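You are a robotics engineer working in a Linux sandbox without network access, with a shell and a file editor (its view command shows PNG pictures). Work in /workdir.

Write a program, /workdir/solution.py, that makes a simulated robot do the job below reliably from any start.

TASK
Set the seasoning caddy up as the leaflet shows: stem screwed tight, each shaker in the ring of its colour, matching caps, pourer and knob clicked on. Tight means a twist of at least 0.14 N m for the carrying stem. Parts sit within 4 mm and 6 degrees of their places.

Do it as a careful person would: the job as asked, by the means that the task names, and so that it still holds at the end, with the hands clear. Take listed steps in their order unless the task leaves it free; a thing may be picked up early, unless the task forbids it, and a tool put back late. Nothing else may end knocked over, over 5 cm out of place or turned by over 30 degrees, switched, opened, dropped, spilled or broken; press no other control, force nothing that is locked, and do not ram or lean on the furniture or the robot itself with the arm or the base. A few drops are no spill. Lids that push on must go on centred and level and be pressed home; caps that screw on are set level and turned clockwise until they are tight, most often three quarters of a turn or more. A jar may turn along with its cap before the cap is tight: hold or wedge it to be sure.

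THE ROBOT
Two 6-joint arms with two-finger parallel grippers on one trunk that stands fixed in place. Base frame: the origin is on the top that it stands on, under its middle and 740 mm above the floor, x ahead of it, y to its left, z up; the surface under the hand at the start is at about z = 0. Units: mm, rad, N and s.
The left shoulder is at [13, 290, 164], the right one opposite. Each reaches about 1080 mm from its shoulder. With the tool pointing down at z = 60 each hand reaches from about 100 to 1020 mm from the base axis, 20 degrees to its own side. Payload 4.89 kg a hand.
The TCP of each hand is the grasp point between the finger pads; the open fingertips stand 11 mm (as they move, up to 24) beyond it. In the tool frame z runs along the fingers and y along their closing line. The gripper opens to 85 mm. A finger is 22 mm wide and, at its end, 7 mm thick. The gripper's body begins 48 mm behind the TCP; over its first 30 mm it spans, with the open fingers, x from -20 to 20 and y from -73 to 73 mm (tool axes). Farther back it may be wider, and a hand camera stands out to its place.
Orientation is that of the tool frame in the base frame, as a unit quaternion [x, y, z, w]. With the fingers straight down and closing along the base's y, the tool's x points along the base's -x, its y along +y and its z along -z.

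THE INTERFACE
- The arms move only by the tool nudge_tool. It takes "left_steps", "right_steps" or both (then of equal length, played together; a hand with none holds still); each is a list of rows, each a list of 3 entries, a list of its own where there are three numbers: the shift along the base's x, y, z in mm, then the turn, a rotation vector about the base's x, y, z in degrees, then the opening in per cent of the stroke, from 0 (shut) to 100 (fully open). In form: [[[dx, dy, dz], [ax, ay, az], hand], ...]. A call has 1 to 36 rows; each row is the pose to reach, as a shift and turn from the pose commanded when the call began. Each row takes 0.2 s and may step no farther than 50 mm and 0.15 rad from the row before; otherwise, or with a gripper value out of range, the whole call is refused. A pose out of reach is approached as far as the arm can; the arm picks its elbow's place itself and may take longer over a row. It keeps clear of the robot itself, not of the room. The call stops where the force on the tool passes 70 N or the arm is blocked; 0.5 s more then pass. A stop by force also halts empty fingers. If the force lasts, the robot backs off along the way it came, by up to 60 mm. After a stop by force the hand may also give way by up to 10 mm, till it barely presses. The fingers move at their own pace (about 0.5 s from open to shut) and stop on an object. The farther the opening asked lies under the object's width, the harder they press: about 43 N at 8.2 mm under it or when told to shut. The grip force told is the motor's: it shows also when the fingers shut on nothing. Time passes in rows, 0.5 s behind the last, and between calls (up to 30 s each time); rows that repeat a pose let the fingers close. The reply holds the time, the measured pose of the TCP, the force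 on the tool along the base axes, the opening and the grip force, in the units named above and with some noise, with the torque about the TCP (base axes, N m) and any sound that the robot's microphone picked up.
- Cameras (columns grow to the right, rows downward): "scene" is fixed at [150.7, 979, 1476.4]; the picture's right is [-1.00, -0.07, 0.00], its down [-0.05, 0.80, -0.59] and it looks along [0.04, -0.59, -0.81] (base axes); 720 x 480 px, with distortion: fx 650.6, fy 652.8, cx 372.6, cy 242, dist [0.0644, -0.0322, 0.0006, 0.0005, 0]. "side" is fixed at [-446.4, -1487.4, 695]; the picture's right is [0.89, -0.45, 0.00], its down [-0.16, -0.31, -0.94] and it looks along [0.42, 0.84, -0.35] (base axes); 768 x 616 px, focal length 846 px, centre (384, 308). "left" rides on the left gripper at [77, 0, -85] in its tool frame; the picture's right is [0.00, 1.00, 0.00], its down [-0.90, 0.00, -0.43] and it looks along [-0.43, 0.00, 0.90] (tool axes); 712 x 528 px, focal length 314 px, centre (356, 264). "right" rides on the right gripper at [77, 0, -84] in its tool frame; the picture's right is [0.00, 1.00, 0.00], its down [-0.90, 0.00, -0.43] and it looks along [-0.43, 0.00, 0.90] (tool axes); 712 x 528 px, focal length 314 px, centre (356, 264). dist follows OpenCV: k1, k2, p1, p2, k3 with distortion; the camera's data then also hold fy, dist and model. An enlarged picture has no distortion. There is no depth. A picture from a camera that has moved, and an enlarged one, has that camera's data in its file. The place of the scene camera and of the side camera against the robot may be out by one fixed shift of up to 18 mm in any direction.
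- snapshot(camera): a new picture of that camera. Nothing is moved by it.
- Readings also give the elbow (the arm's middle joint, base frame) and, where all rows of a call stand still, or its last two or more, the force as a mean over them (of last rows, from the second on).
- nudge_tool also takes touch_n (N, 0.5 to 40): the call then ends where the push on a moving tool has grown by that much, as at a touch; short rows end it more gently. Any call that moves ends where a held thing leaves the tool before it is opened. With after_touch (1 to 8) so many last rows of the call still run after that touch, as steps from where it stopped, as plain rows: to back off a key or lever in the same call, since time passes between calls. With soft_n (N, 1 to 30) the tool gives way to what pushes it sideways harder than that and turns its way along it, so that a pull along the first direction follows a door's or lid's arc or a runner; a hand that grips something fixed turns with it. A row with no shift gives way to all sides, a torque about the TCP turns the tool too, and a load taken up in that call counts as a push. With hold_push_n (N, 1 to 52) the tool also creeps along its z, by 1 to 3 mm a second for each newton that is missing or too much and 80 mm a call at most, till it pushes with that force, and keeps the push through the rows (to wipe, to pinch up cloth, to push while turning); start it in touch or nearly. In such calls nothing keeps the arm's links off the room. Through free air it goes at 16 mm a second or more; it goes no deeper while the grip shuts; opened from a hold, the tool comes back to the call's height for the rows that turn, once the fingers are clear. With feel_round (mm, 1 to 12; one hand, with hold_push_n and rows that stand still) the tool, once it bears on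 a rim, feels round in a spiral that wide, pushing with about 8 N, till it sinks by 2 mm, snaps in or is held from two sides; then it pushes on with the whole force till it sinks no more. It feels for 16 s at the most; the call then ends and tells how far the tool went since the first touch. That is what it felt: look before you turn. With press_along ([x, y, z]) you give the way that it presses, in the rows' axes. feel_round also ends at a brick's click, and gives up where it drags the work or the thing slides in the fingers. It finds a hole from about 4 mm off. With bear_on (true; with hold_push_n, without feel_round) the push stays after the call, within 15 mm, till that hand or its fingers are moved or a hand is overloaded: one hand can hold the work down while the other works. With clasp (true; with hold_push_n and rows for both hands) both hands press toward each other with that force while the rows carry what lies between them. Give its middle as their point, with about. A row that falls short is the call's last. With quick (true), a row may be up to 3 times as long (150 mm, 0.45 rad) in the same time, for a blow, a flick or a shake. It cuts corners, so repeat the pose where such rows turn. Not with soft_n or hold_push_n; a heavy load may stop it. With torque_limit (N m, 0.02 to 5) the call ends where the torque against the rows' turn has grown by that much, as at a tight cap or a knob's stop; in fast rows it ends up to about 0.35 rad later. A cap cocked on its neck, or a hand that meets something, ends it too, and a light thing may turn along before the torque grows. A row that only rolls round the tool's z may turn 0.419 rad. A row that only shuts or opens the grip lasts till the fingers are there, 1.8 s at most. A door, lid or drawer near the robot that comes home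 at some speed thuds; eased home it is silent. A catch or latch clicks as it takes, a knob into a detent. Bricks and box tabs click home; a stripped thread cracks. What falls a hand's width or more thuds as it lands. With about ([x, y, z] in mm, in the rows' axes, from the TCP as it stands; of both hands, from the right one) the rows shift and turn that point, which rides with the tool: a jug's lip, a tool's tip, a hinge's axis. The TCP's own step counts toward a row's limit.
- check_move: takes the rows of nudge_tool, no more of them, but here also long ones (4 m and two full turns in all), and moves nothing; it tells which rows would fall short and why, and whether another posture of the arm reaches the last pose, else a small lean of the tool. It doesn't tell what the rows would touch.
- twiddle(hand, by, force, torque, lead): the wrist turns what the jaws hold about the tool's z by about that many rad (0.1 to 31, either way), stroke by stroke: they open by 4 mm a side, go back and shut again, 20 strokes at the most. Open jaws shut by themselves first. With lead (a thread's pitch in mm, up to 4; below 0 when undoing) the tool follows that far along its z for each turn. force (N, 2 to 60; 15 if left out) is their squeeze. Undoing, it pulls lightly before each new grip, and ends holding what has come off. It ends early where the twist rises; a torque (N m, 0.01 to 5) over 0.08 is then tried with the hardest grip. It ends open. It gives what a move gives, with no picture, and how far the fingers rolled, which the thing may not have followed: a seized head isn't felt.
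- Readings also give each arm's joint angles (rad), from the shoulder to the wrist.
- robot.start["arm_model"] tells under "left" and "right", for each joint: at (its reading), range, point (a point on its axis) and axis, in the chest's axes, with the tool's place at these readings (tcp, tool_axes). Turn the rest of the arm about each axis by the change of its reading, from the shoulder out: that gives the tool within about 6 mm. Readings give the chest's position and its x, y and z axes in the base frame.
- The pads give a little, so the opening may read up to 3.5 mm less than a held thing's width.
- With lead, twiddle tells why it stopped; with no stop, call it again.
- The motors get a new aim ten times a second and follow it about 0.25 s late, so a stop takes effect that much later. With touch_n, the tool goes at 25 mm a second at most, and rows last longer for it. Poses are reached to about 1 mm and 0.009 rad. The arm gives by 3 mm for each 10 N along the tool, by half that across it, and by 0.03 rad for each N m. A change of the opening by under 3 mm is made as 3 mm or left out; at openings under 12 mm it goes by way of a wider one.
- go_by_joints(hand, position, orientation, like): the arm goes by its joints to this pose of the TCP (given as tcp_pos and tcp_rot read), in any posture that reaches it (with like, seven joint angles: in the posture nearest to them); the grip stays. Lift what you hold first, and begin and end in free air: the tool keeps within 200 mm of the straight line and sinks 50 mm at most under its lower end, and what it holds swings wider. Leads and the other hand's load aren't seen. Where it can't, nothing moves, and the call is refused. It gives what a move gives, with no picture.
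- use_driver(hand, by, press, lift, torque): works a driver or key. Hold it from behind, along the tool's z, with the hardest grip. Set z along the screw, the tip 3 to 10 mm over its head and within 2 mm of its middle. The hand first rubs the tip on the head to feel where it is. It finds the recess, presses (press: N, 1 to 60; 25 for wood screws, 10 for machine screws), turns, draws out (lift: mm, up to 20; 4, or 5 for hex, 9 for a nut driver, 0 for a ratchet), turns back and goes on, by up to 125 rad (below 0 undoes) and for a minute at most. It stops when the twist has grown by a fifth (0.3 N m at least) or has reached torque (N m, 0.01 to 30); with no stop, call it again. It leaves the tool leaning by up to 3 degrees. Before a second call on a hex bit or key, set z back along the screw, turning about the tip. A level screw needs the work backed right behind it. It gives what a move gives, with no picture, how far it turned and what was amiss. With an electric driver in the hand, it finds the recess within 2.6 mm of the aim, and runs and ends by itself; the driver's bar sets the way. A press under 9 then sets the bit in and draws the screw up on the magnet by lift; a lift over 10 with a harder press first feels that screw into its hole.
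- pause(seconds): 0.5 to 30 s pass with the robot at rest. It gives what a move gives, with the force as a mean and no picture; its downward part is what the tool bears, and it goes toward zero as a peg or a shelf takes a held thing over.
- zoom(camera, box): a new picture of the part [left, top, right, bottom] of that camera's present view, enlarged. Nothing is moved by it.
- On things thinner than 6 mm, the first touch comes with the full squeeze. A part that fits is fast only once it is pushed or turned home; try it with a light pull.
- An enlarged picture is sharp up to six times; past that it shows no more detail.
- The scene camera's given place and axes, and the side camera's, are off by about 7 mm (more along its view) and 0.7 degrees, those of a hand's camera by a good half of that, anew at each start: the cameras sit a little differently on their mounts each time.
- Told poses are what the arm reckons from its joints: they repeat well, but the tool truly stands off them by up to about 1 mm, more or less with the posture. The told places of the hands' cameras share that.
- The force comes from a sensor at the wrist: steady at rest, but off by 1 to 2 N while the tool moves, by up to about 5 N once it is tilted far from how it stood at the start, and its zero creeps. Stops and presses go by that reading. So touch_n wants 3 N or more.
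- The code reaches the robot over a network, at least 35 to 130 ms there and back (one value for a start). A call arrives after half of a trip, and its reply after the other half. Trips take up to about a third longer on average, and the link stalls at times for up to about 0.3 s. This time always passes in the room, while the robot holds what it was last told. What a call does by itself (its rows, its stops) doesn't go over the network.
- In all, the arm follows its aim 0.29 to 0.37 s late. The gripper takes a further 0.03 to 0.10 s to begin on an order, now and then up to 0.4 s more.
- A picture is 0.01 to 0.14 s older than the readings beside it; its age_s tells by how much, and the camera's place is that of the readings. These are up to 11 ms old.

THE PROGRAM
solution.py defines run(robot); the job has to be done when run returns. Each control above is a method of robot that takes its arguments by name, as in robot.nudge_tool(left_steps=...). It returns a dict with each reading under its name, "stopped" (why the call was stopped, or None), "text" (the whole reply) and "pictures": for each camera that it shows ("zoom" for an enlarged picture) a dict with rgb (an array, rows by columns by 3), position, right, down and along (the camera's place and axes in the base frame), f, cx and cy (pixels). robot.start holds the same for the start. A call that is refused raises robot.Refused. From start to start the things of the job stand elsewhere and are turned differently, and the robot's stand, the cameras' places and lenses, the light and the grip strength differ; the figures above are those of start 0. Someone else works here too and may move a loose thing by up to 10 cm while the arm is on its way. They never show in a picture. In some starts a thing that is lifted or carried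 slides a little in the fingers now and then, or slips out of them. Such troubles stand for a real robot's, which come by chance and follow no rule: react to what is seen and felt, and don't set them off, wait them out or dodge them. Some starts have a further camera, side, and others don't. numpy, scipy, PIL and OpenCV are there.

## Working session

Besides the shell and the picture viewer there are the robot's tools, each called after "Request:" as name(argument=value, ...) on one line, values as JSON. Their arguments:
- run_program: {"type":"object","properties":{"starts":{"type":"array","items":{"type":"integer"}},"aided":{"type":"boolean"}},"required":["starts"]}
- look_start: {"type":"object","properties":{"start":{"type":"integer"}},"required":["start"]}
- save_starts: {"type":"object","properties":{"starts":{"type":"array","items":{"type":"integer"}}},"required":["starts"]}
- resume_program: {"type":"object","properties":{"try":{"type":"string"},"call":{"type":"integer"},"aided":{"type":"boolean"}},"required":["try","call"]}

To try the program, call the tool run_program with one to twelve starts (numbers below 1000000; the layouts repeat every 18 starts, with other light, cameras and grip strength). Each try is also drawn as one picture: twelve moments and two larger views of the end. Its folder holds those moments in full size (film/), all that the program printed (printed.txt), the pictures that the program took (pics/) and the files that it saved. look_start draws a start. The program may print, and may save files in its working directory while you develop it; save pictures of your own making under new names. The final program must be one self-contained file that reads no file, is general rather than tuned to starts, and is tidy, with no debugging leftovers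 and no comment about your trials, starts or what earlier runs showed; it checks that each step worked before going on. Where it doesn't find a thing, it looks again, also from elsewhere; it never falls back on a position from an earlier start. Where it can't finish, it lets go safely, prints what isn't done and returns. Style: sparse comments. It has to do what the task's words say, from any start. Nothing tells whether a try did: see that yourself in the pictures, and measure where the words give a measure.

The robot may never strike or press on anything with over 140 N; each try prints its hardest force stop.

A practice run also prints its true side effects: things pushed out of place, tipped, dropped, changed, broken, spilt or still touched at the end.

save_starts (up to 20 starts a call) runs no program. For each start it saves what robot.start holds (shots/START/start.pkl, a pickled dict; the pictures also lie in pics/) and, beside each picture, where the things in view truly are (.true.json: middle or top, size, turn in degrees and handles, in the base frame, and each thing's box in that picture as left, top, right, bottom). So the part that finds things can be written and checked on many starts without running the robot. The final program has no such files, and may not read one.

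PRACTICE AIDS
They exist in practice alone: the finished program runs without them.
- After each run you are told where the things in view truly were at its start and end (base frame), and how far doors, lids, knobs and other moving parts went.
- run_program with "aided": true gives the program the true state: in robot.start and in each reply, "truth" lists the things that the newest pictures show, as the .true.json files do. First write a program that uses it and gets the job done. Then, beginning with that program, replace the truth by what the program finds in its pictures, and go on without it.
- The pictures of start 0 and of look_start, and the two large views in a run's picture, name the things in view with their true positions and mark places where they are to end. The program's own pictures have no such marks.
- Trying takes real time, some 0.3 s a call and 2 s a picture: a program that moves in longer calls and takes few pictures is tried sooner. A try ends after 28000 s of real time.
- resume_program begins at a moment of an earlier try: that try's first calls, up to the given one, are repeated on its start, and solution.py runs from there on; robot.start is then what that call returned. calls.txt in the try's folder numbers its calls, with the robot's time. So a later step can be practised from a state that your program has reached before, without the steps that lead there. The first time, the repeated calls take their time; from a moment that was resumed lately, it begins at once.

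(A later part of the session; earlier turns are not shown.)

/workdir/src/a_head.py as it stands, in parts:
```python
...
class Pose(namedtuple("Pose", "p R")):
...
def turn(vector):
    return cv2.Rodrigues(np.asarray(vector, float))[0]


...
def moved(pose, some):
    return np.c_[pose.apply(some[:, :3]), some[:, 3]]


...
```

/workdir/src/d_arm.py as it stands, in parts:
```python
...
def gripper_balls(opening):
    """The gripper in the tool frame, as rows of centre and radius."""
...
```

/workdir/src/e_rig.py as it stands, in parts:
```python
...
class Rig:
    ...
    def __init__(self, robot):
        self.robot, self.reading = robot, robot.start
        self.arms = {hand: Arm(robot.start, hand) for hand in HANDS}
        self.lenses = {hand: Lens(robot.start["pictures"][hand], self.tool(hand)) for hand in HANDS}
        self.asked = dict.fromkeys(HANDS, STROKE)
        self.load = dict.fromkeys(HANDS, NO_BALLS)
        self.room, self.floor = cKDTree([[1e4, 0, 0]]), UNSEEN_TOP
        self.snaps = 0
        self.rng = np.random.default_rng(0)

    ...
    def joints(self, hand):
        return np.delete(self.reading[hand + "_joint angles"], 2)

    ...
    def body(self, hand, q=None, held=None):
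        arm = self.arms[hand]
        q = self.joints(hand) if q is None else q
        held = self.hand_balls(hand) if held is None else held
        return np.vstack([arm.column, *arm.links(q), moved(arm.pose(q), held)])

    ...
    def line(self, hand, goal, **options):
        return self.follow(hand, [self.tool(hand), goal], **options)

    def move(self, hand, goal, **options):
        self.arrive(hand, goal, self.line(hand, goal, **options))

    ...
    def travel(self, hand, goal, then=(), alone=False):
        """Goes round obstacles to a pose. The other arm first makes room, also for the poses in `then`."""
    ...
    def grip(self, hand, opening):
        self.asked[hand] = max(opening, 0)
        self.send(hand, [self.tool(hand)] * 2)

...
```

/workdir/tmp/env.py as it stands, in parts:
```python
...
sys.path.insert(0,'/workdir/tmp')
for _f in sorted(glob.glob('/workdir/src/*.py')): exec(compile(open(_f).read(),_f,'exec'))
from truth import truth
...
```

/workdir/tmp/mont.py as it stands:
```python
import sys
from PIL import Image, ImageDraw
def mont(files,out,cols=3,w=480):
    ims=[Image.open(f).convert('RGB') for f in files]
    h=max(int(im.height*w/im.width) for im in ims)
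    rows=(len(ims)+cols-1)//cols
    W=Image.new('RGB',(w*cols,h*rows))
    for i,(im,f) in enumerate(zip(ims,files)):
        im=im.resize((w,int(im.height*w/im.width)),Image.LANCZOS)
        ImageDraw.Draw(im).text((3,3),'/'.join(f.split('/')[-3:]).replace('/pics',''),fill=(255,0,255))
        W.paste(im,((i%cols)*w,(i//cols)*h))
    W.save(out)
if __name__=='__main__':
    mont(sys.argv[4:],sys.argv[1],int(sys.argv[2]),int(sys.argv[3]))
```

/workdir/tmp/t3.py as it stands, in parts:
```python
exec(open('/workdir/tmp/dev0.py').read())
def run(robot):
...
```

```bash
cd /workdir; python3 -c "
import json
d=json.load(open('shots/0/pics/000_scene.true.json'))
print(json.dumps(d)[:3500])
"; ls runs/003_start0 runs/003_start0/pics | head -60
```

```text
{"time_s": 0.0, "things": [{"name": "caddy block", "centre": [339.0, -89.0, 22.0], "size": [300.0, 150.0, 44.0], "yaw": -33.0, "tilt": 0, "foot_top_z": [0.0, 44.0], "box": [276, 185, 373, 230]}, {"name": "paprika shaker", "centre": [315.0, 160.0, 45.0], "size": [44.0, 44.0, 74.0], "yaw": -96.0, "tilt": 0, "foot_top_z": [8.0, 82.0], "box": [318, 289, 336, 316]}, {"name": "pepper shaker", "centre": [410.0, 146.0, 45.0], "size": [44.0, 44.0, 74.0], "yaw": -123.0, "tilt": 0, "foot_top_z": [8.0, 82.0], "box": [281, 282, 300, 309]}, {"name": "garlic shaker", "centre": [325.0, 266.0, 45.0], "size": [44.0, 44.0, 74.0], "yaw": 120.0, "tilt": 0, "foot_top_z": [8.0, 82.0], "box": [308, 326, 328, 354]}, {"name": "salt shaker", "centre": [104.0, 137.0, 37.0], "size": [44.0, 44.0, 74.0], "yaw": -82.0, "tilt": 0, "foot_top_z": [0.0, 74.0], "box": [401, 287, 419, 315]}, {"name": "oil cruet", "centre": [250.0, 357.0, 63.0], "size": [50.0, 50.0, 110.0], "yaw": 169.0, "tilt": 0, "foot_top_z": [8.0, 118.0], "box": [334, 358, 356, 392]}, {"name":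 "measuring scoop", "centre": [186.0, 286.0, 21.0], "size": [102.0, 32.0, 32.0], "yaw": 177.0, "tilt": 7, "foot_top_z": [-1.0, 44.0], "box": [353, 344, 396, 363]}, {"name": "red cap", "centre": [263.0, -396.0, 16.0], "size": [44.0, 44.0, 16.0], "yaw": -54.0, "tilt": 0, "foot_top_z": [8.0, 24.0], "box": [358, 143, 373, 157]}, {"name": "black cap", "centre": [482.0, -316.0, 14.0], "size": [44.0, 44.0, 16.0], "yaw": -138.0, "tilt": 16, "foot_top_z": [-2.0, 30.0], "box": [283, 159, 299, 174]}, {"name": "yellow cap", "centre": [174.0, -367.0, 8.0], "size": [44.0, 44.0, 16.0], "yaw": 173.0, "tilt": 0, "foot_top_z": [0.0, 16.0], "box": [387, 154, 401, 168]}, {"name": "blue cap", "centre": [347.0, -408.0, 16.0], "size": [44.0, 44.0, 16.0], "yaw": 76.0, "tilt": 0, "foot_top_z": [8.0, 24.0], "box": [331, 139, 345, 153]}, {"name": "oil pourer", "centre": [305.0, -495.0, 19.0], "size": [21.0, 21.0, 54.0], "yaw": 93.0, "tilt": 90, "foot_top_z": [8.0, 29.0], "box": [346, 122, 363, 130]}, {"name": "carrying stem", "centre": [423.0, -320.0, 70.0], "size": [25.0, 25.0, 124.0], "yaw": -90.0, "tilt": 0, "foot_top_z": [8.0, 132.0], "box": [304, 137, 313, 169]}, {"name": "wooden knob", "centre": [332.0, -308.0, 25.0], "size": [38.0, 38.0, 34.0], "yaw": -25.0, "tilt": 0, "foot_top_z": [8.0, 42.0], "box": [333, 161, 346, 175]}, {"name": "caddy leaflet", "centre": [628.0, -83.0, 133.0], "size": [420.0, 193.0, 265.0], "yaw": -89.0, "tilt": 0, "foot_top_z": [0.0, 265.0], "box": [165, 104, 268, 294]}, {"name": "shaker board", "centre": [323.0, 240.0, 4.0], "size": [240.0, 240.0, 8.0], "yaw": -96.0, "tilt": 0, "foot_top_z": [0.0, 8.0], "box": [262, 291, 376, 390]}]}
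runs/003_start0:
calls.txt
film
film.png
pics
printed.txt
solution.py

runs/003_start0/pics:
000_left.json
000_left.png
000_right.json
000_right.png
000_scene.json
000_scene.png
000_side.json
000_side.png
003_zoom.json
003_zoom.png
004_zoom.json
004_zoom.png
005_zoom.json
005_zoom.png
006_zoom.json
006_zoom.png
008_zoom.json
008_zoom.png
009_zoom.json
009_zoom.png
010_zoom.json
010_zoom.png
011_zoom.json
011_zoom.png
012_zoom.json
012_zoom.png
```

View /workdir/runs/009_start0/film.png

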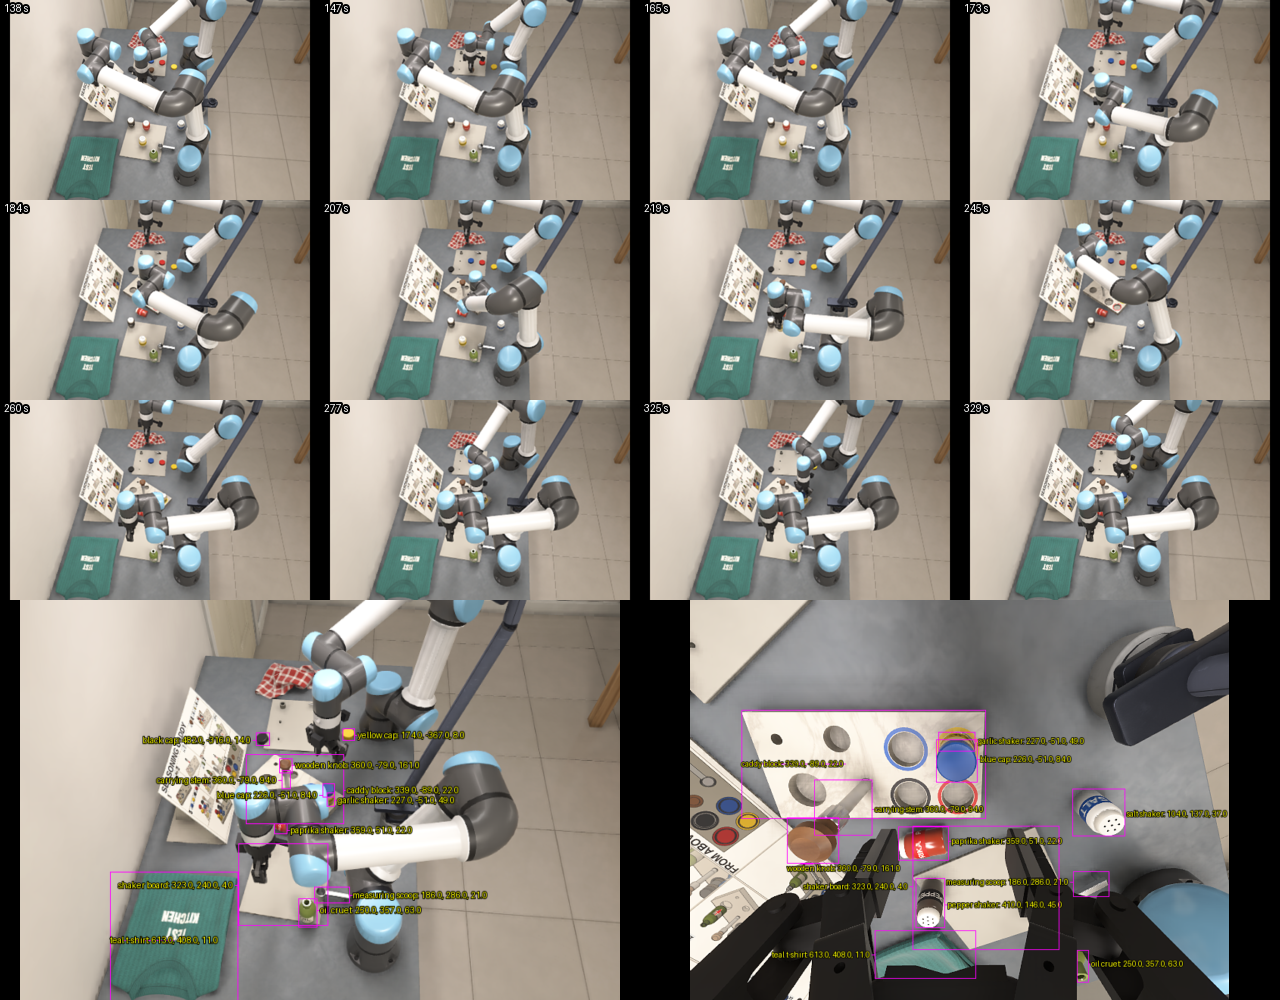

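```bash
cd /workdir; python3 tmp/mont.py tmp/a.png 4 400 runs/009_start0/pics/*_zoom.png; ls runs/00[245]*/pics | head -80
```

```text
runs/002_start0/pics:
000_left.json
000_left.png
000_right.json
000_right.png
000_scene.json
000_scene.png
000_side.json
000_side.png
005_right.json
005_right.png
006_zoom.json
006_zoom.png
007_zoom.json
007_zoom.png
008_zoom.json
008_zoom.png
009_zoom.json
009_zoom.png

runs/004_start17/pics:
000_left.json
000_left.png
000_right.json
000_right.png
000_scene.json
000_scene.png
000_side.json
000_side.png
005_zoom.json
005_zoom.png
006_zoom.json
006_zoom.png
007_zoom.json
007_zoom.png
008_zoom.json
008_zoom.png
010_zoom.json
010_zoom.png
011_zoom.json
011_zoom.png
012_zoom.json
012_zoom.png
013_zoom.json
013_zoom.png
016_zoom.json
016_zoom.png
017_zoom.json
017_zoom.png
018_zoom.json
018_zoom.png
019_zoom.json
019_zoom.png
021_zoom.json
021_zoom.png
022_zoom.json
022_zoom.png
023_zoom.json
023_zoom.png
024_zoom.json
024_zoom.png
028_zoom.json
028_zoom.png
029_zoom.json
029_zoom.png
030_zoom.json
030_zoom.png
031_zoom.json
031_zoom.png
034_zoom.json
034_zoom.png
036_zoom.json
036_zoom.png
039_zoom.json
039_zoom.png
041_zoom.json
041_zoom.png
043_zoom.json
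043_zoom.png
045_zoom.json
```

View /workdir/tmp/a.png

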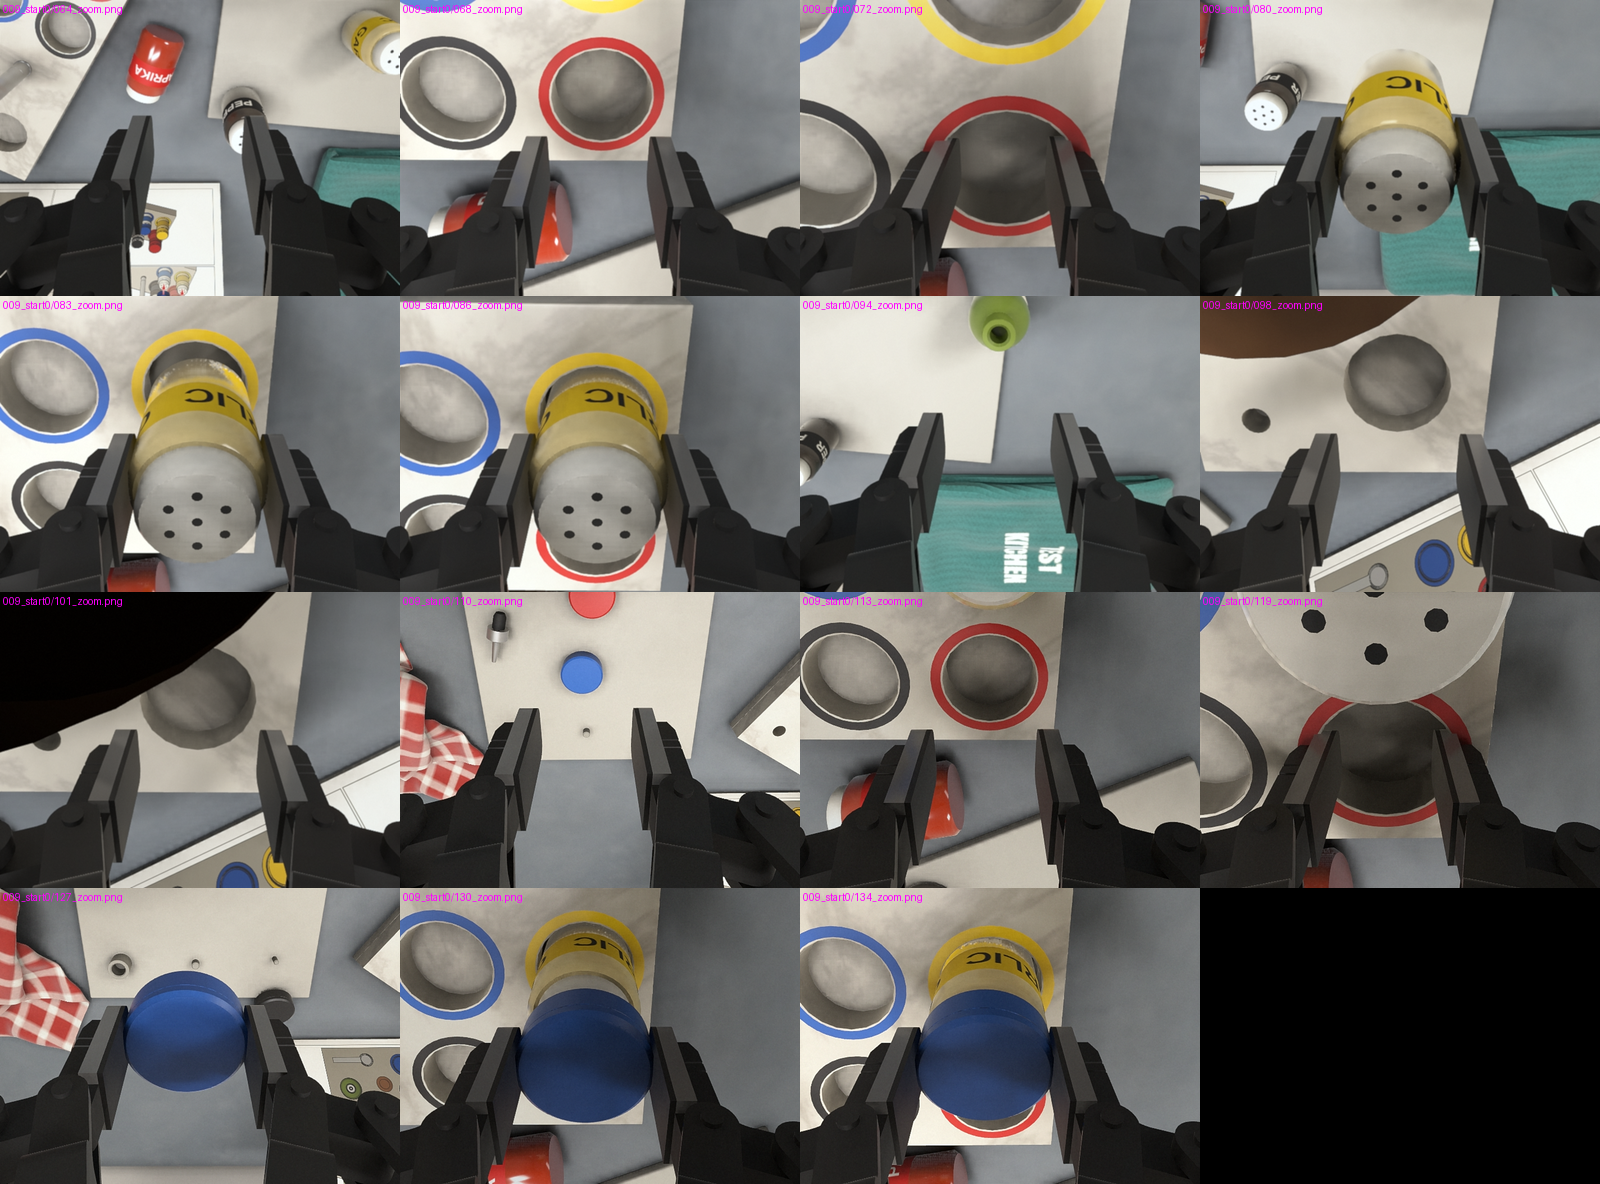

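```bash
cd /workdir; cat > tmp/dev0.py <<'EOF'
import pickle,sys,glob
for _f in sorted(glob.glob('/workdir/src/*.py')): exec(compile(open(_f).read(),_f,'exec'))
np.set_printoptions(precision=2,suppress=True,linewidth=170)
LOG=open('log.txt','w',buffering=1)
def say(*a): print(*a,file=LOG)
def rep(tag,r,h):
    say(f"[{r['time']:.1f}] {tag}: pos {r[h+'_tcp_pos']} F {r[h+'_force']} M {r[h+'_moment']} w {r[h+'_width']} gf {r[h+'_gripper_force']} stop {str(r['stopped'])[:90]}")
    extra={k:v for k,v in r.items() if not k.startswith(('time','left','right','chest','text','stopped','pictures'))}
    if extra: say('     ',extra)
def down(p,yaw=0): return at(p,yaw)@Pose(0*Z,DOWN)
EOF
cat > solution.py <<'EOF'
exec(open('/workdir/tmp/dev0.py').read())
def run(robot):
    rig=Rig(robot)
    for h in HANDS: rig.move(h,Pose(rig.tool(h).p*[1,1,0]+400*Z,rig.tool(h).R))
    rig.floor=200
    def meet(tag,A,B,wa,wb):
        say('==',tag)
        rig.grip('left',wa); rig.grip('right',wb)
        qa,qb=rig.arms['left'].joints(A),rig.arms['right'].joints(B)
        say('q',qa,qb)
        rig.travel('left',A)
        rig.travel('right',B@at((0,0,-110)),alone=True)
        for by in (60,30,15,0):
            g=B@at((0,0,-by)); r=rig.line('right',g,pace=15); rep(str(by),r,'right')
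            say('   miss',rig.tool('right').p-g.p,'left moved',rig.tool('left').p-A.p,'gap hands %.1f all %.1f'%(gap(moved(rig.tool('left'),gripper_balls(wa)),moved(rig.tool('right'),gripper_balls(wb))),gap(rig.body('left'),rig.body('right'))), r['text'][:200] if np.linalg.norm(rig.tool('right').p-g.p)>3 else '')
        robot.snapshot(camera='right'); robot.snapshot(camera='scene')
        rig.line('right',B@at((0,0,-130)))
    P=np.array([400,0,330.])
    def tool(side,tilt,yaw,w,bite,off=0*Z):
        R=turn(X*-side*tilt*DEG)@turn(Z*yaw*DEG)@DOWN
        return Pose(P+off+(bite-tip(w))*R[:,2],R)
    B=tool(-1,45,0,21,0); B0=tool(-1,45,-90,21,0)
    A=tool(1,45,90,12.6,8,B.axis*15)
    for tag,a,b,wa,wb in (('pourer crossed',A,B,13,41),('pourer parallel',A,B0,13,41),
            ('cap flip',tool(1,90,90,44,6.5),tool(-1,90,0,44,6.5),44,64)):
        try: meet(tag,a,b,wa,wb)
        except Trouble as e: say('TROUBLE',e)
EOF
```

```text
(no output)
```

Request:
run_program(starts=[0])

```text
start 0: the program ran to its end; ended at 39 s after 26 calls; force stops 0; side effects: none; picture: runs/011_start0/film.png
truly, at the start (base frame, mm): caddy block middle [339.0, -89.0, 22.0], turned -33.0 degrees; paprika shaker middle [315.0, 160.0, 45.0], turned -96.0 degrees; pepper shaker middle [410.0, 146.0, 45.0], turned -123.0 degrees; garlic shaker middle [325.0, 266.0, 45.0], turned 120.0 degrees; salt shaker middle [104.0, 137.0, 37.0], turned -82.0 degrees; oil cruet middle [250.0, 357.0, 63.0], turned 169.0 degrees; measuring scoop middle [186.0, 286.0, 21.0], turned 177.0 degrees; red cap middle [263.0, -396.0, 16.0], turned -54.0 degrees; black cap middle [482.0, -316.0, 14.0], turned -138.0 degrees; yellow cap middle [174.0, -367.0, 8.0], turned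 173.0 degrees; blue cap middle [347.0, -408.0, 16.0], turned 76.0 degrees; oil pourer middle [305.0, -495.0, 19.0], turned 93.0 degrees; carrying stem middle [423.0, -320.0, 70.0], turned -90.0 degrees; wooden knob middle [332.0, -308.0, 25.0], turned -25.0 degrees; caddy leaflet middle [628.0, -83.0, 133.0], turned -89.0 degrees; shaker board middle [323.0, 240.0, 4.0], turned -96.0 degrees
truly, at the end (base frame, mm): caddy block middle [339.0, -89.0, 22.0], turned -33.0 degrees; paprika shaker middle [315.0, 160.0, 45.0], turned -96.0 degrees; pepper shaker middle [410.0, 146.0, 45.0], turned -123.0 degrees; garlic shaker middle [325.0, 266.0, 45.0], turned 120.0 degrees; salt shaker middle [104.0, 137.0, 37.0], turned -82.0 degrees; oil cruet middle [250.0, 357.0, 63.0], turned 169.0 degrees; measuring scoop middle [186.0, 286.0, 21.0], turned 177.0 degrees; red cap middle [263.0, -396.0, 16.0], turned -54.0 degrees; black cap middle [482.0, -316.0, 14.0], turned -138.0 degrees; yellow cap middle [174.0, -367.0, 8.0], turned 173.0 degrees; blue cap middle [347.0, -408.0, 16.0], turned 76.0 degrees; oil pourer middle [305.0, -495.0, 19.0], turned 93.0 degrees; carrying stem middle [423.0, -320.0, 70.0], turned -90.0 degrees; wooden knob middle [332.0, -308.0, 25.0], turned -25.0 degrees; caddy leaflet middle [628.0, -83.0, 133.0], turned -89.0 degrees; shaker board middle [323.0, 240.0, 4.0], turned -96.0 degrees
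```

```bash
cd /workdir; cut -c1-330 runs/011_start0/log.txt; cat runs/011_start0/calls.txt | head -8; python3 tmp/mont.py tmp/a.png 2 640 $(ls runs/011_start0/pics/0[0-9][0-9]_{right,scene}.png | grep -v 000_)
```

```text
== pourer crossed
q [ 0.25 -0.21  2.05  2.08  0.82  1.92] [ 0.27 -0.21  2.01  2.05  0.82  0.37]
[14.7] 60: pos [400.4, -59.7, 389.8] F [0.1, -2.9, 0.6] M [0.16, 0.02, 0.01] w 40.8 gf 0.1 stop None
   miss [0.4 0.  0.1] left moved [ 0.3  -0.    0.31] gap hands 55.2 all 55.8 
[16.4] 30: pos [400.0, -38.6, 368.3] F [0.1, -2.8, 0.5] M [0.16, 0.01, 0.0] w 40.8 gf 0.0 stop None
   miss [ 0.   -0.11 -0.19] left moved [ 0.3  -0.    0.41] gap hands 33.6 all 34.1 
[17.6] 15: pos [399.4, -27.8, 358.1] F [-0.1, -2.6, 0.6] M [0.14, 0.01, -0.02] w 40.8 gf 0.1 stop None
   miss [-0.6   0.08  0.22] left moved [ 0.4  -0.    0.41] gap hands 19.7 all 19.6 
[19.1] 0: pos [400.2, -17.2, 347.0] F [-0.5, -3.0, 1.2] M [0.1, -0.08, -0.06] w 40.8 gf 0.1 stop None
   miss [ 0.2   0.08 -0.28] left moved [ 0.4  -0.    0.31] gap hands 5.4 all 5.5 
== pourer parallel
q [ 0.25 -0.21  2.05  2.08  0.82  1.92] [ 0.27 -0.21  2.01  2.05  0.82  1.94]
[29.8] 60: pos [399.4, -59.6, 389.8] F [-0.4, -2.7, 0.7] M [0.12, -0.03, -0.05] w 40.8 gf 0.0 stop None
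   miss [-0.6  0.1  0.1] left moved [ 0.3  -0.1   0.31] gap hands 66.4 all 67.1 
[31.4] 30: pos [400.8, -39.2, 368.7] F [0.0, -2.7, 0.8] M [0.11, 0.01, -0.01] w 40.8 gf 0.1 stop None
   miss [ 0.8  -0.71  0.21] left moved [ 0.3  -0.1   0.31] gap hands 37.7 all 38.7 
[32.8] 15: pos [400.0, -27.9, 358.2] F [0.3, -3.0, 0.6] M [0.17, 0.02, 0.03] w 40.8 gf 0.0 stop None
   miss [ 0.   -0.02  0.32] left moved [ 0.3  -0.1   0.31] gap hands 23.8 all 23.8 
[34.2] 0: pos [399.9, -16.6, 347.2] F [-0.1, -2.5, 0.6] M [0.13, -0.01, -0.03] w 41.3 gf 0.0 stop None
   miss [-0.1   0.68 -0.08] left moved [ 0.3  -0.    0.31] gap hands 9.3 all 9.8 
== cap flip
q None None
TROUBLE out of reach
1 1.8 s nudge_tool
2 3.2 s nudge_tool
3 5.0 s nudge_tool
4 6.6 s nudge_tool
5 10.5 s nudge_tool
6 12.9 s nudge_tool
7 14.7 s nudge_tool
8 16.4 s nudge_tool
```

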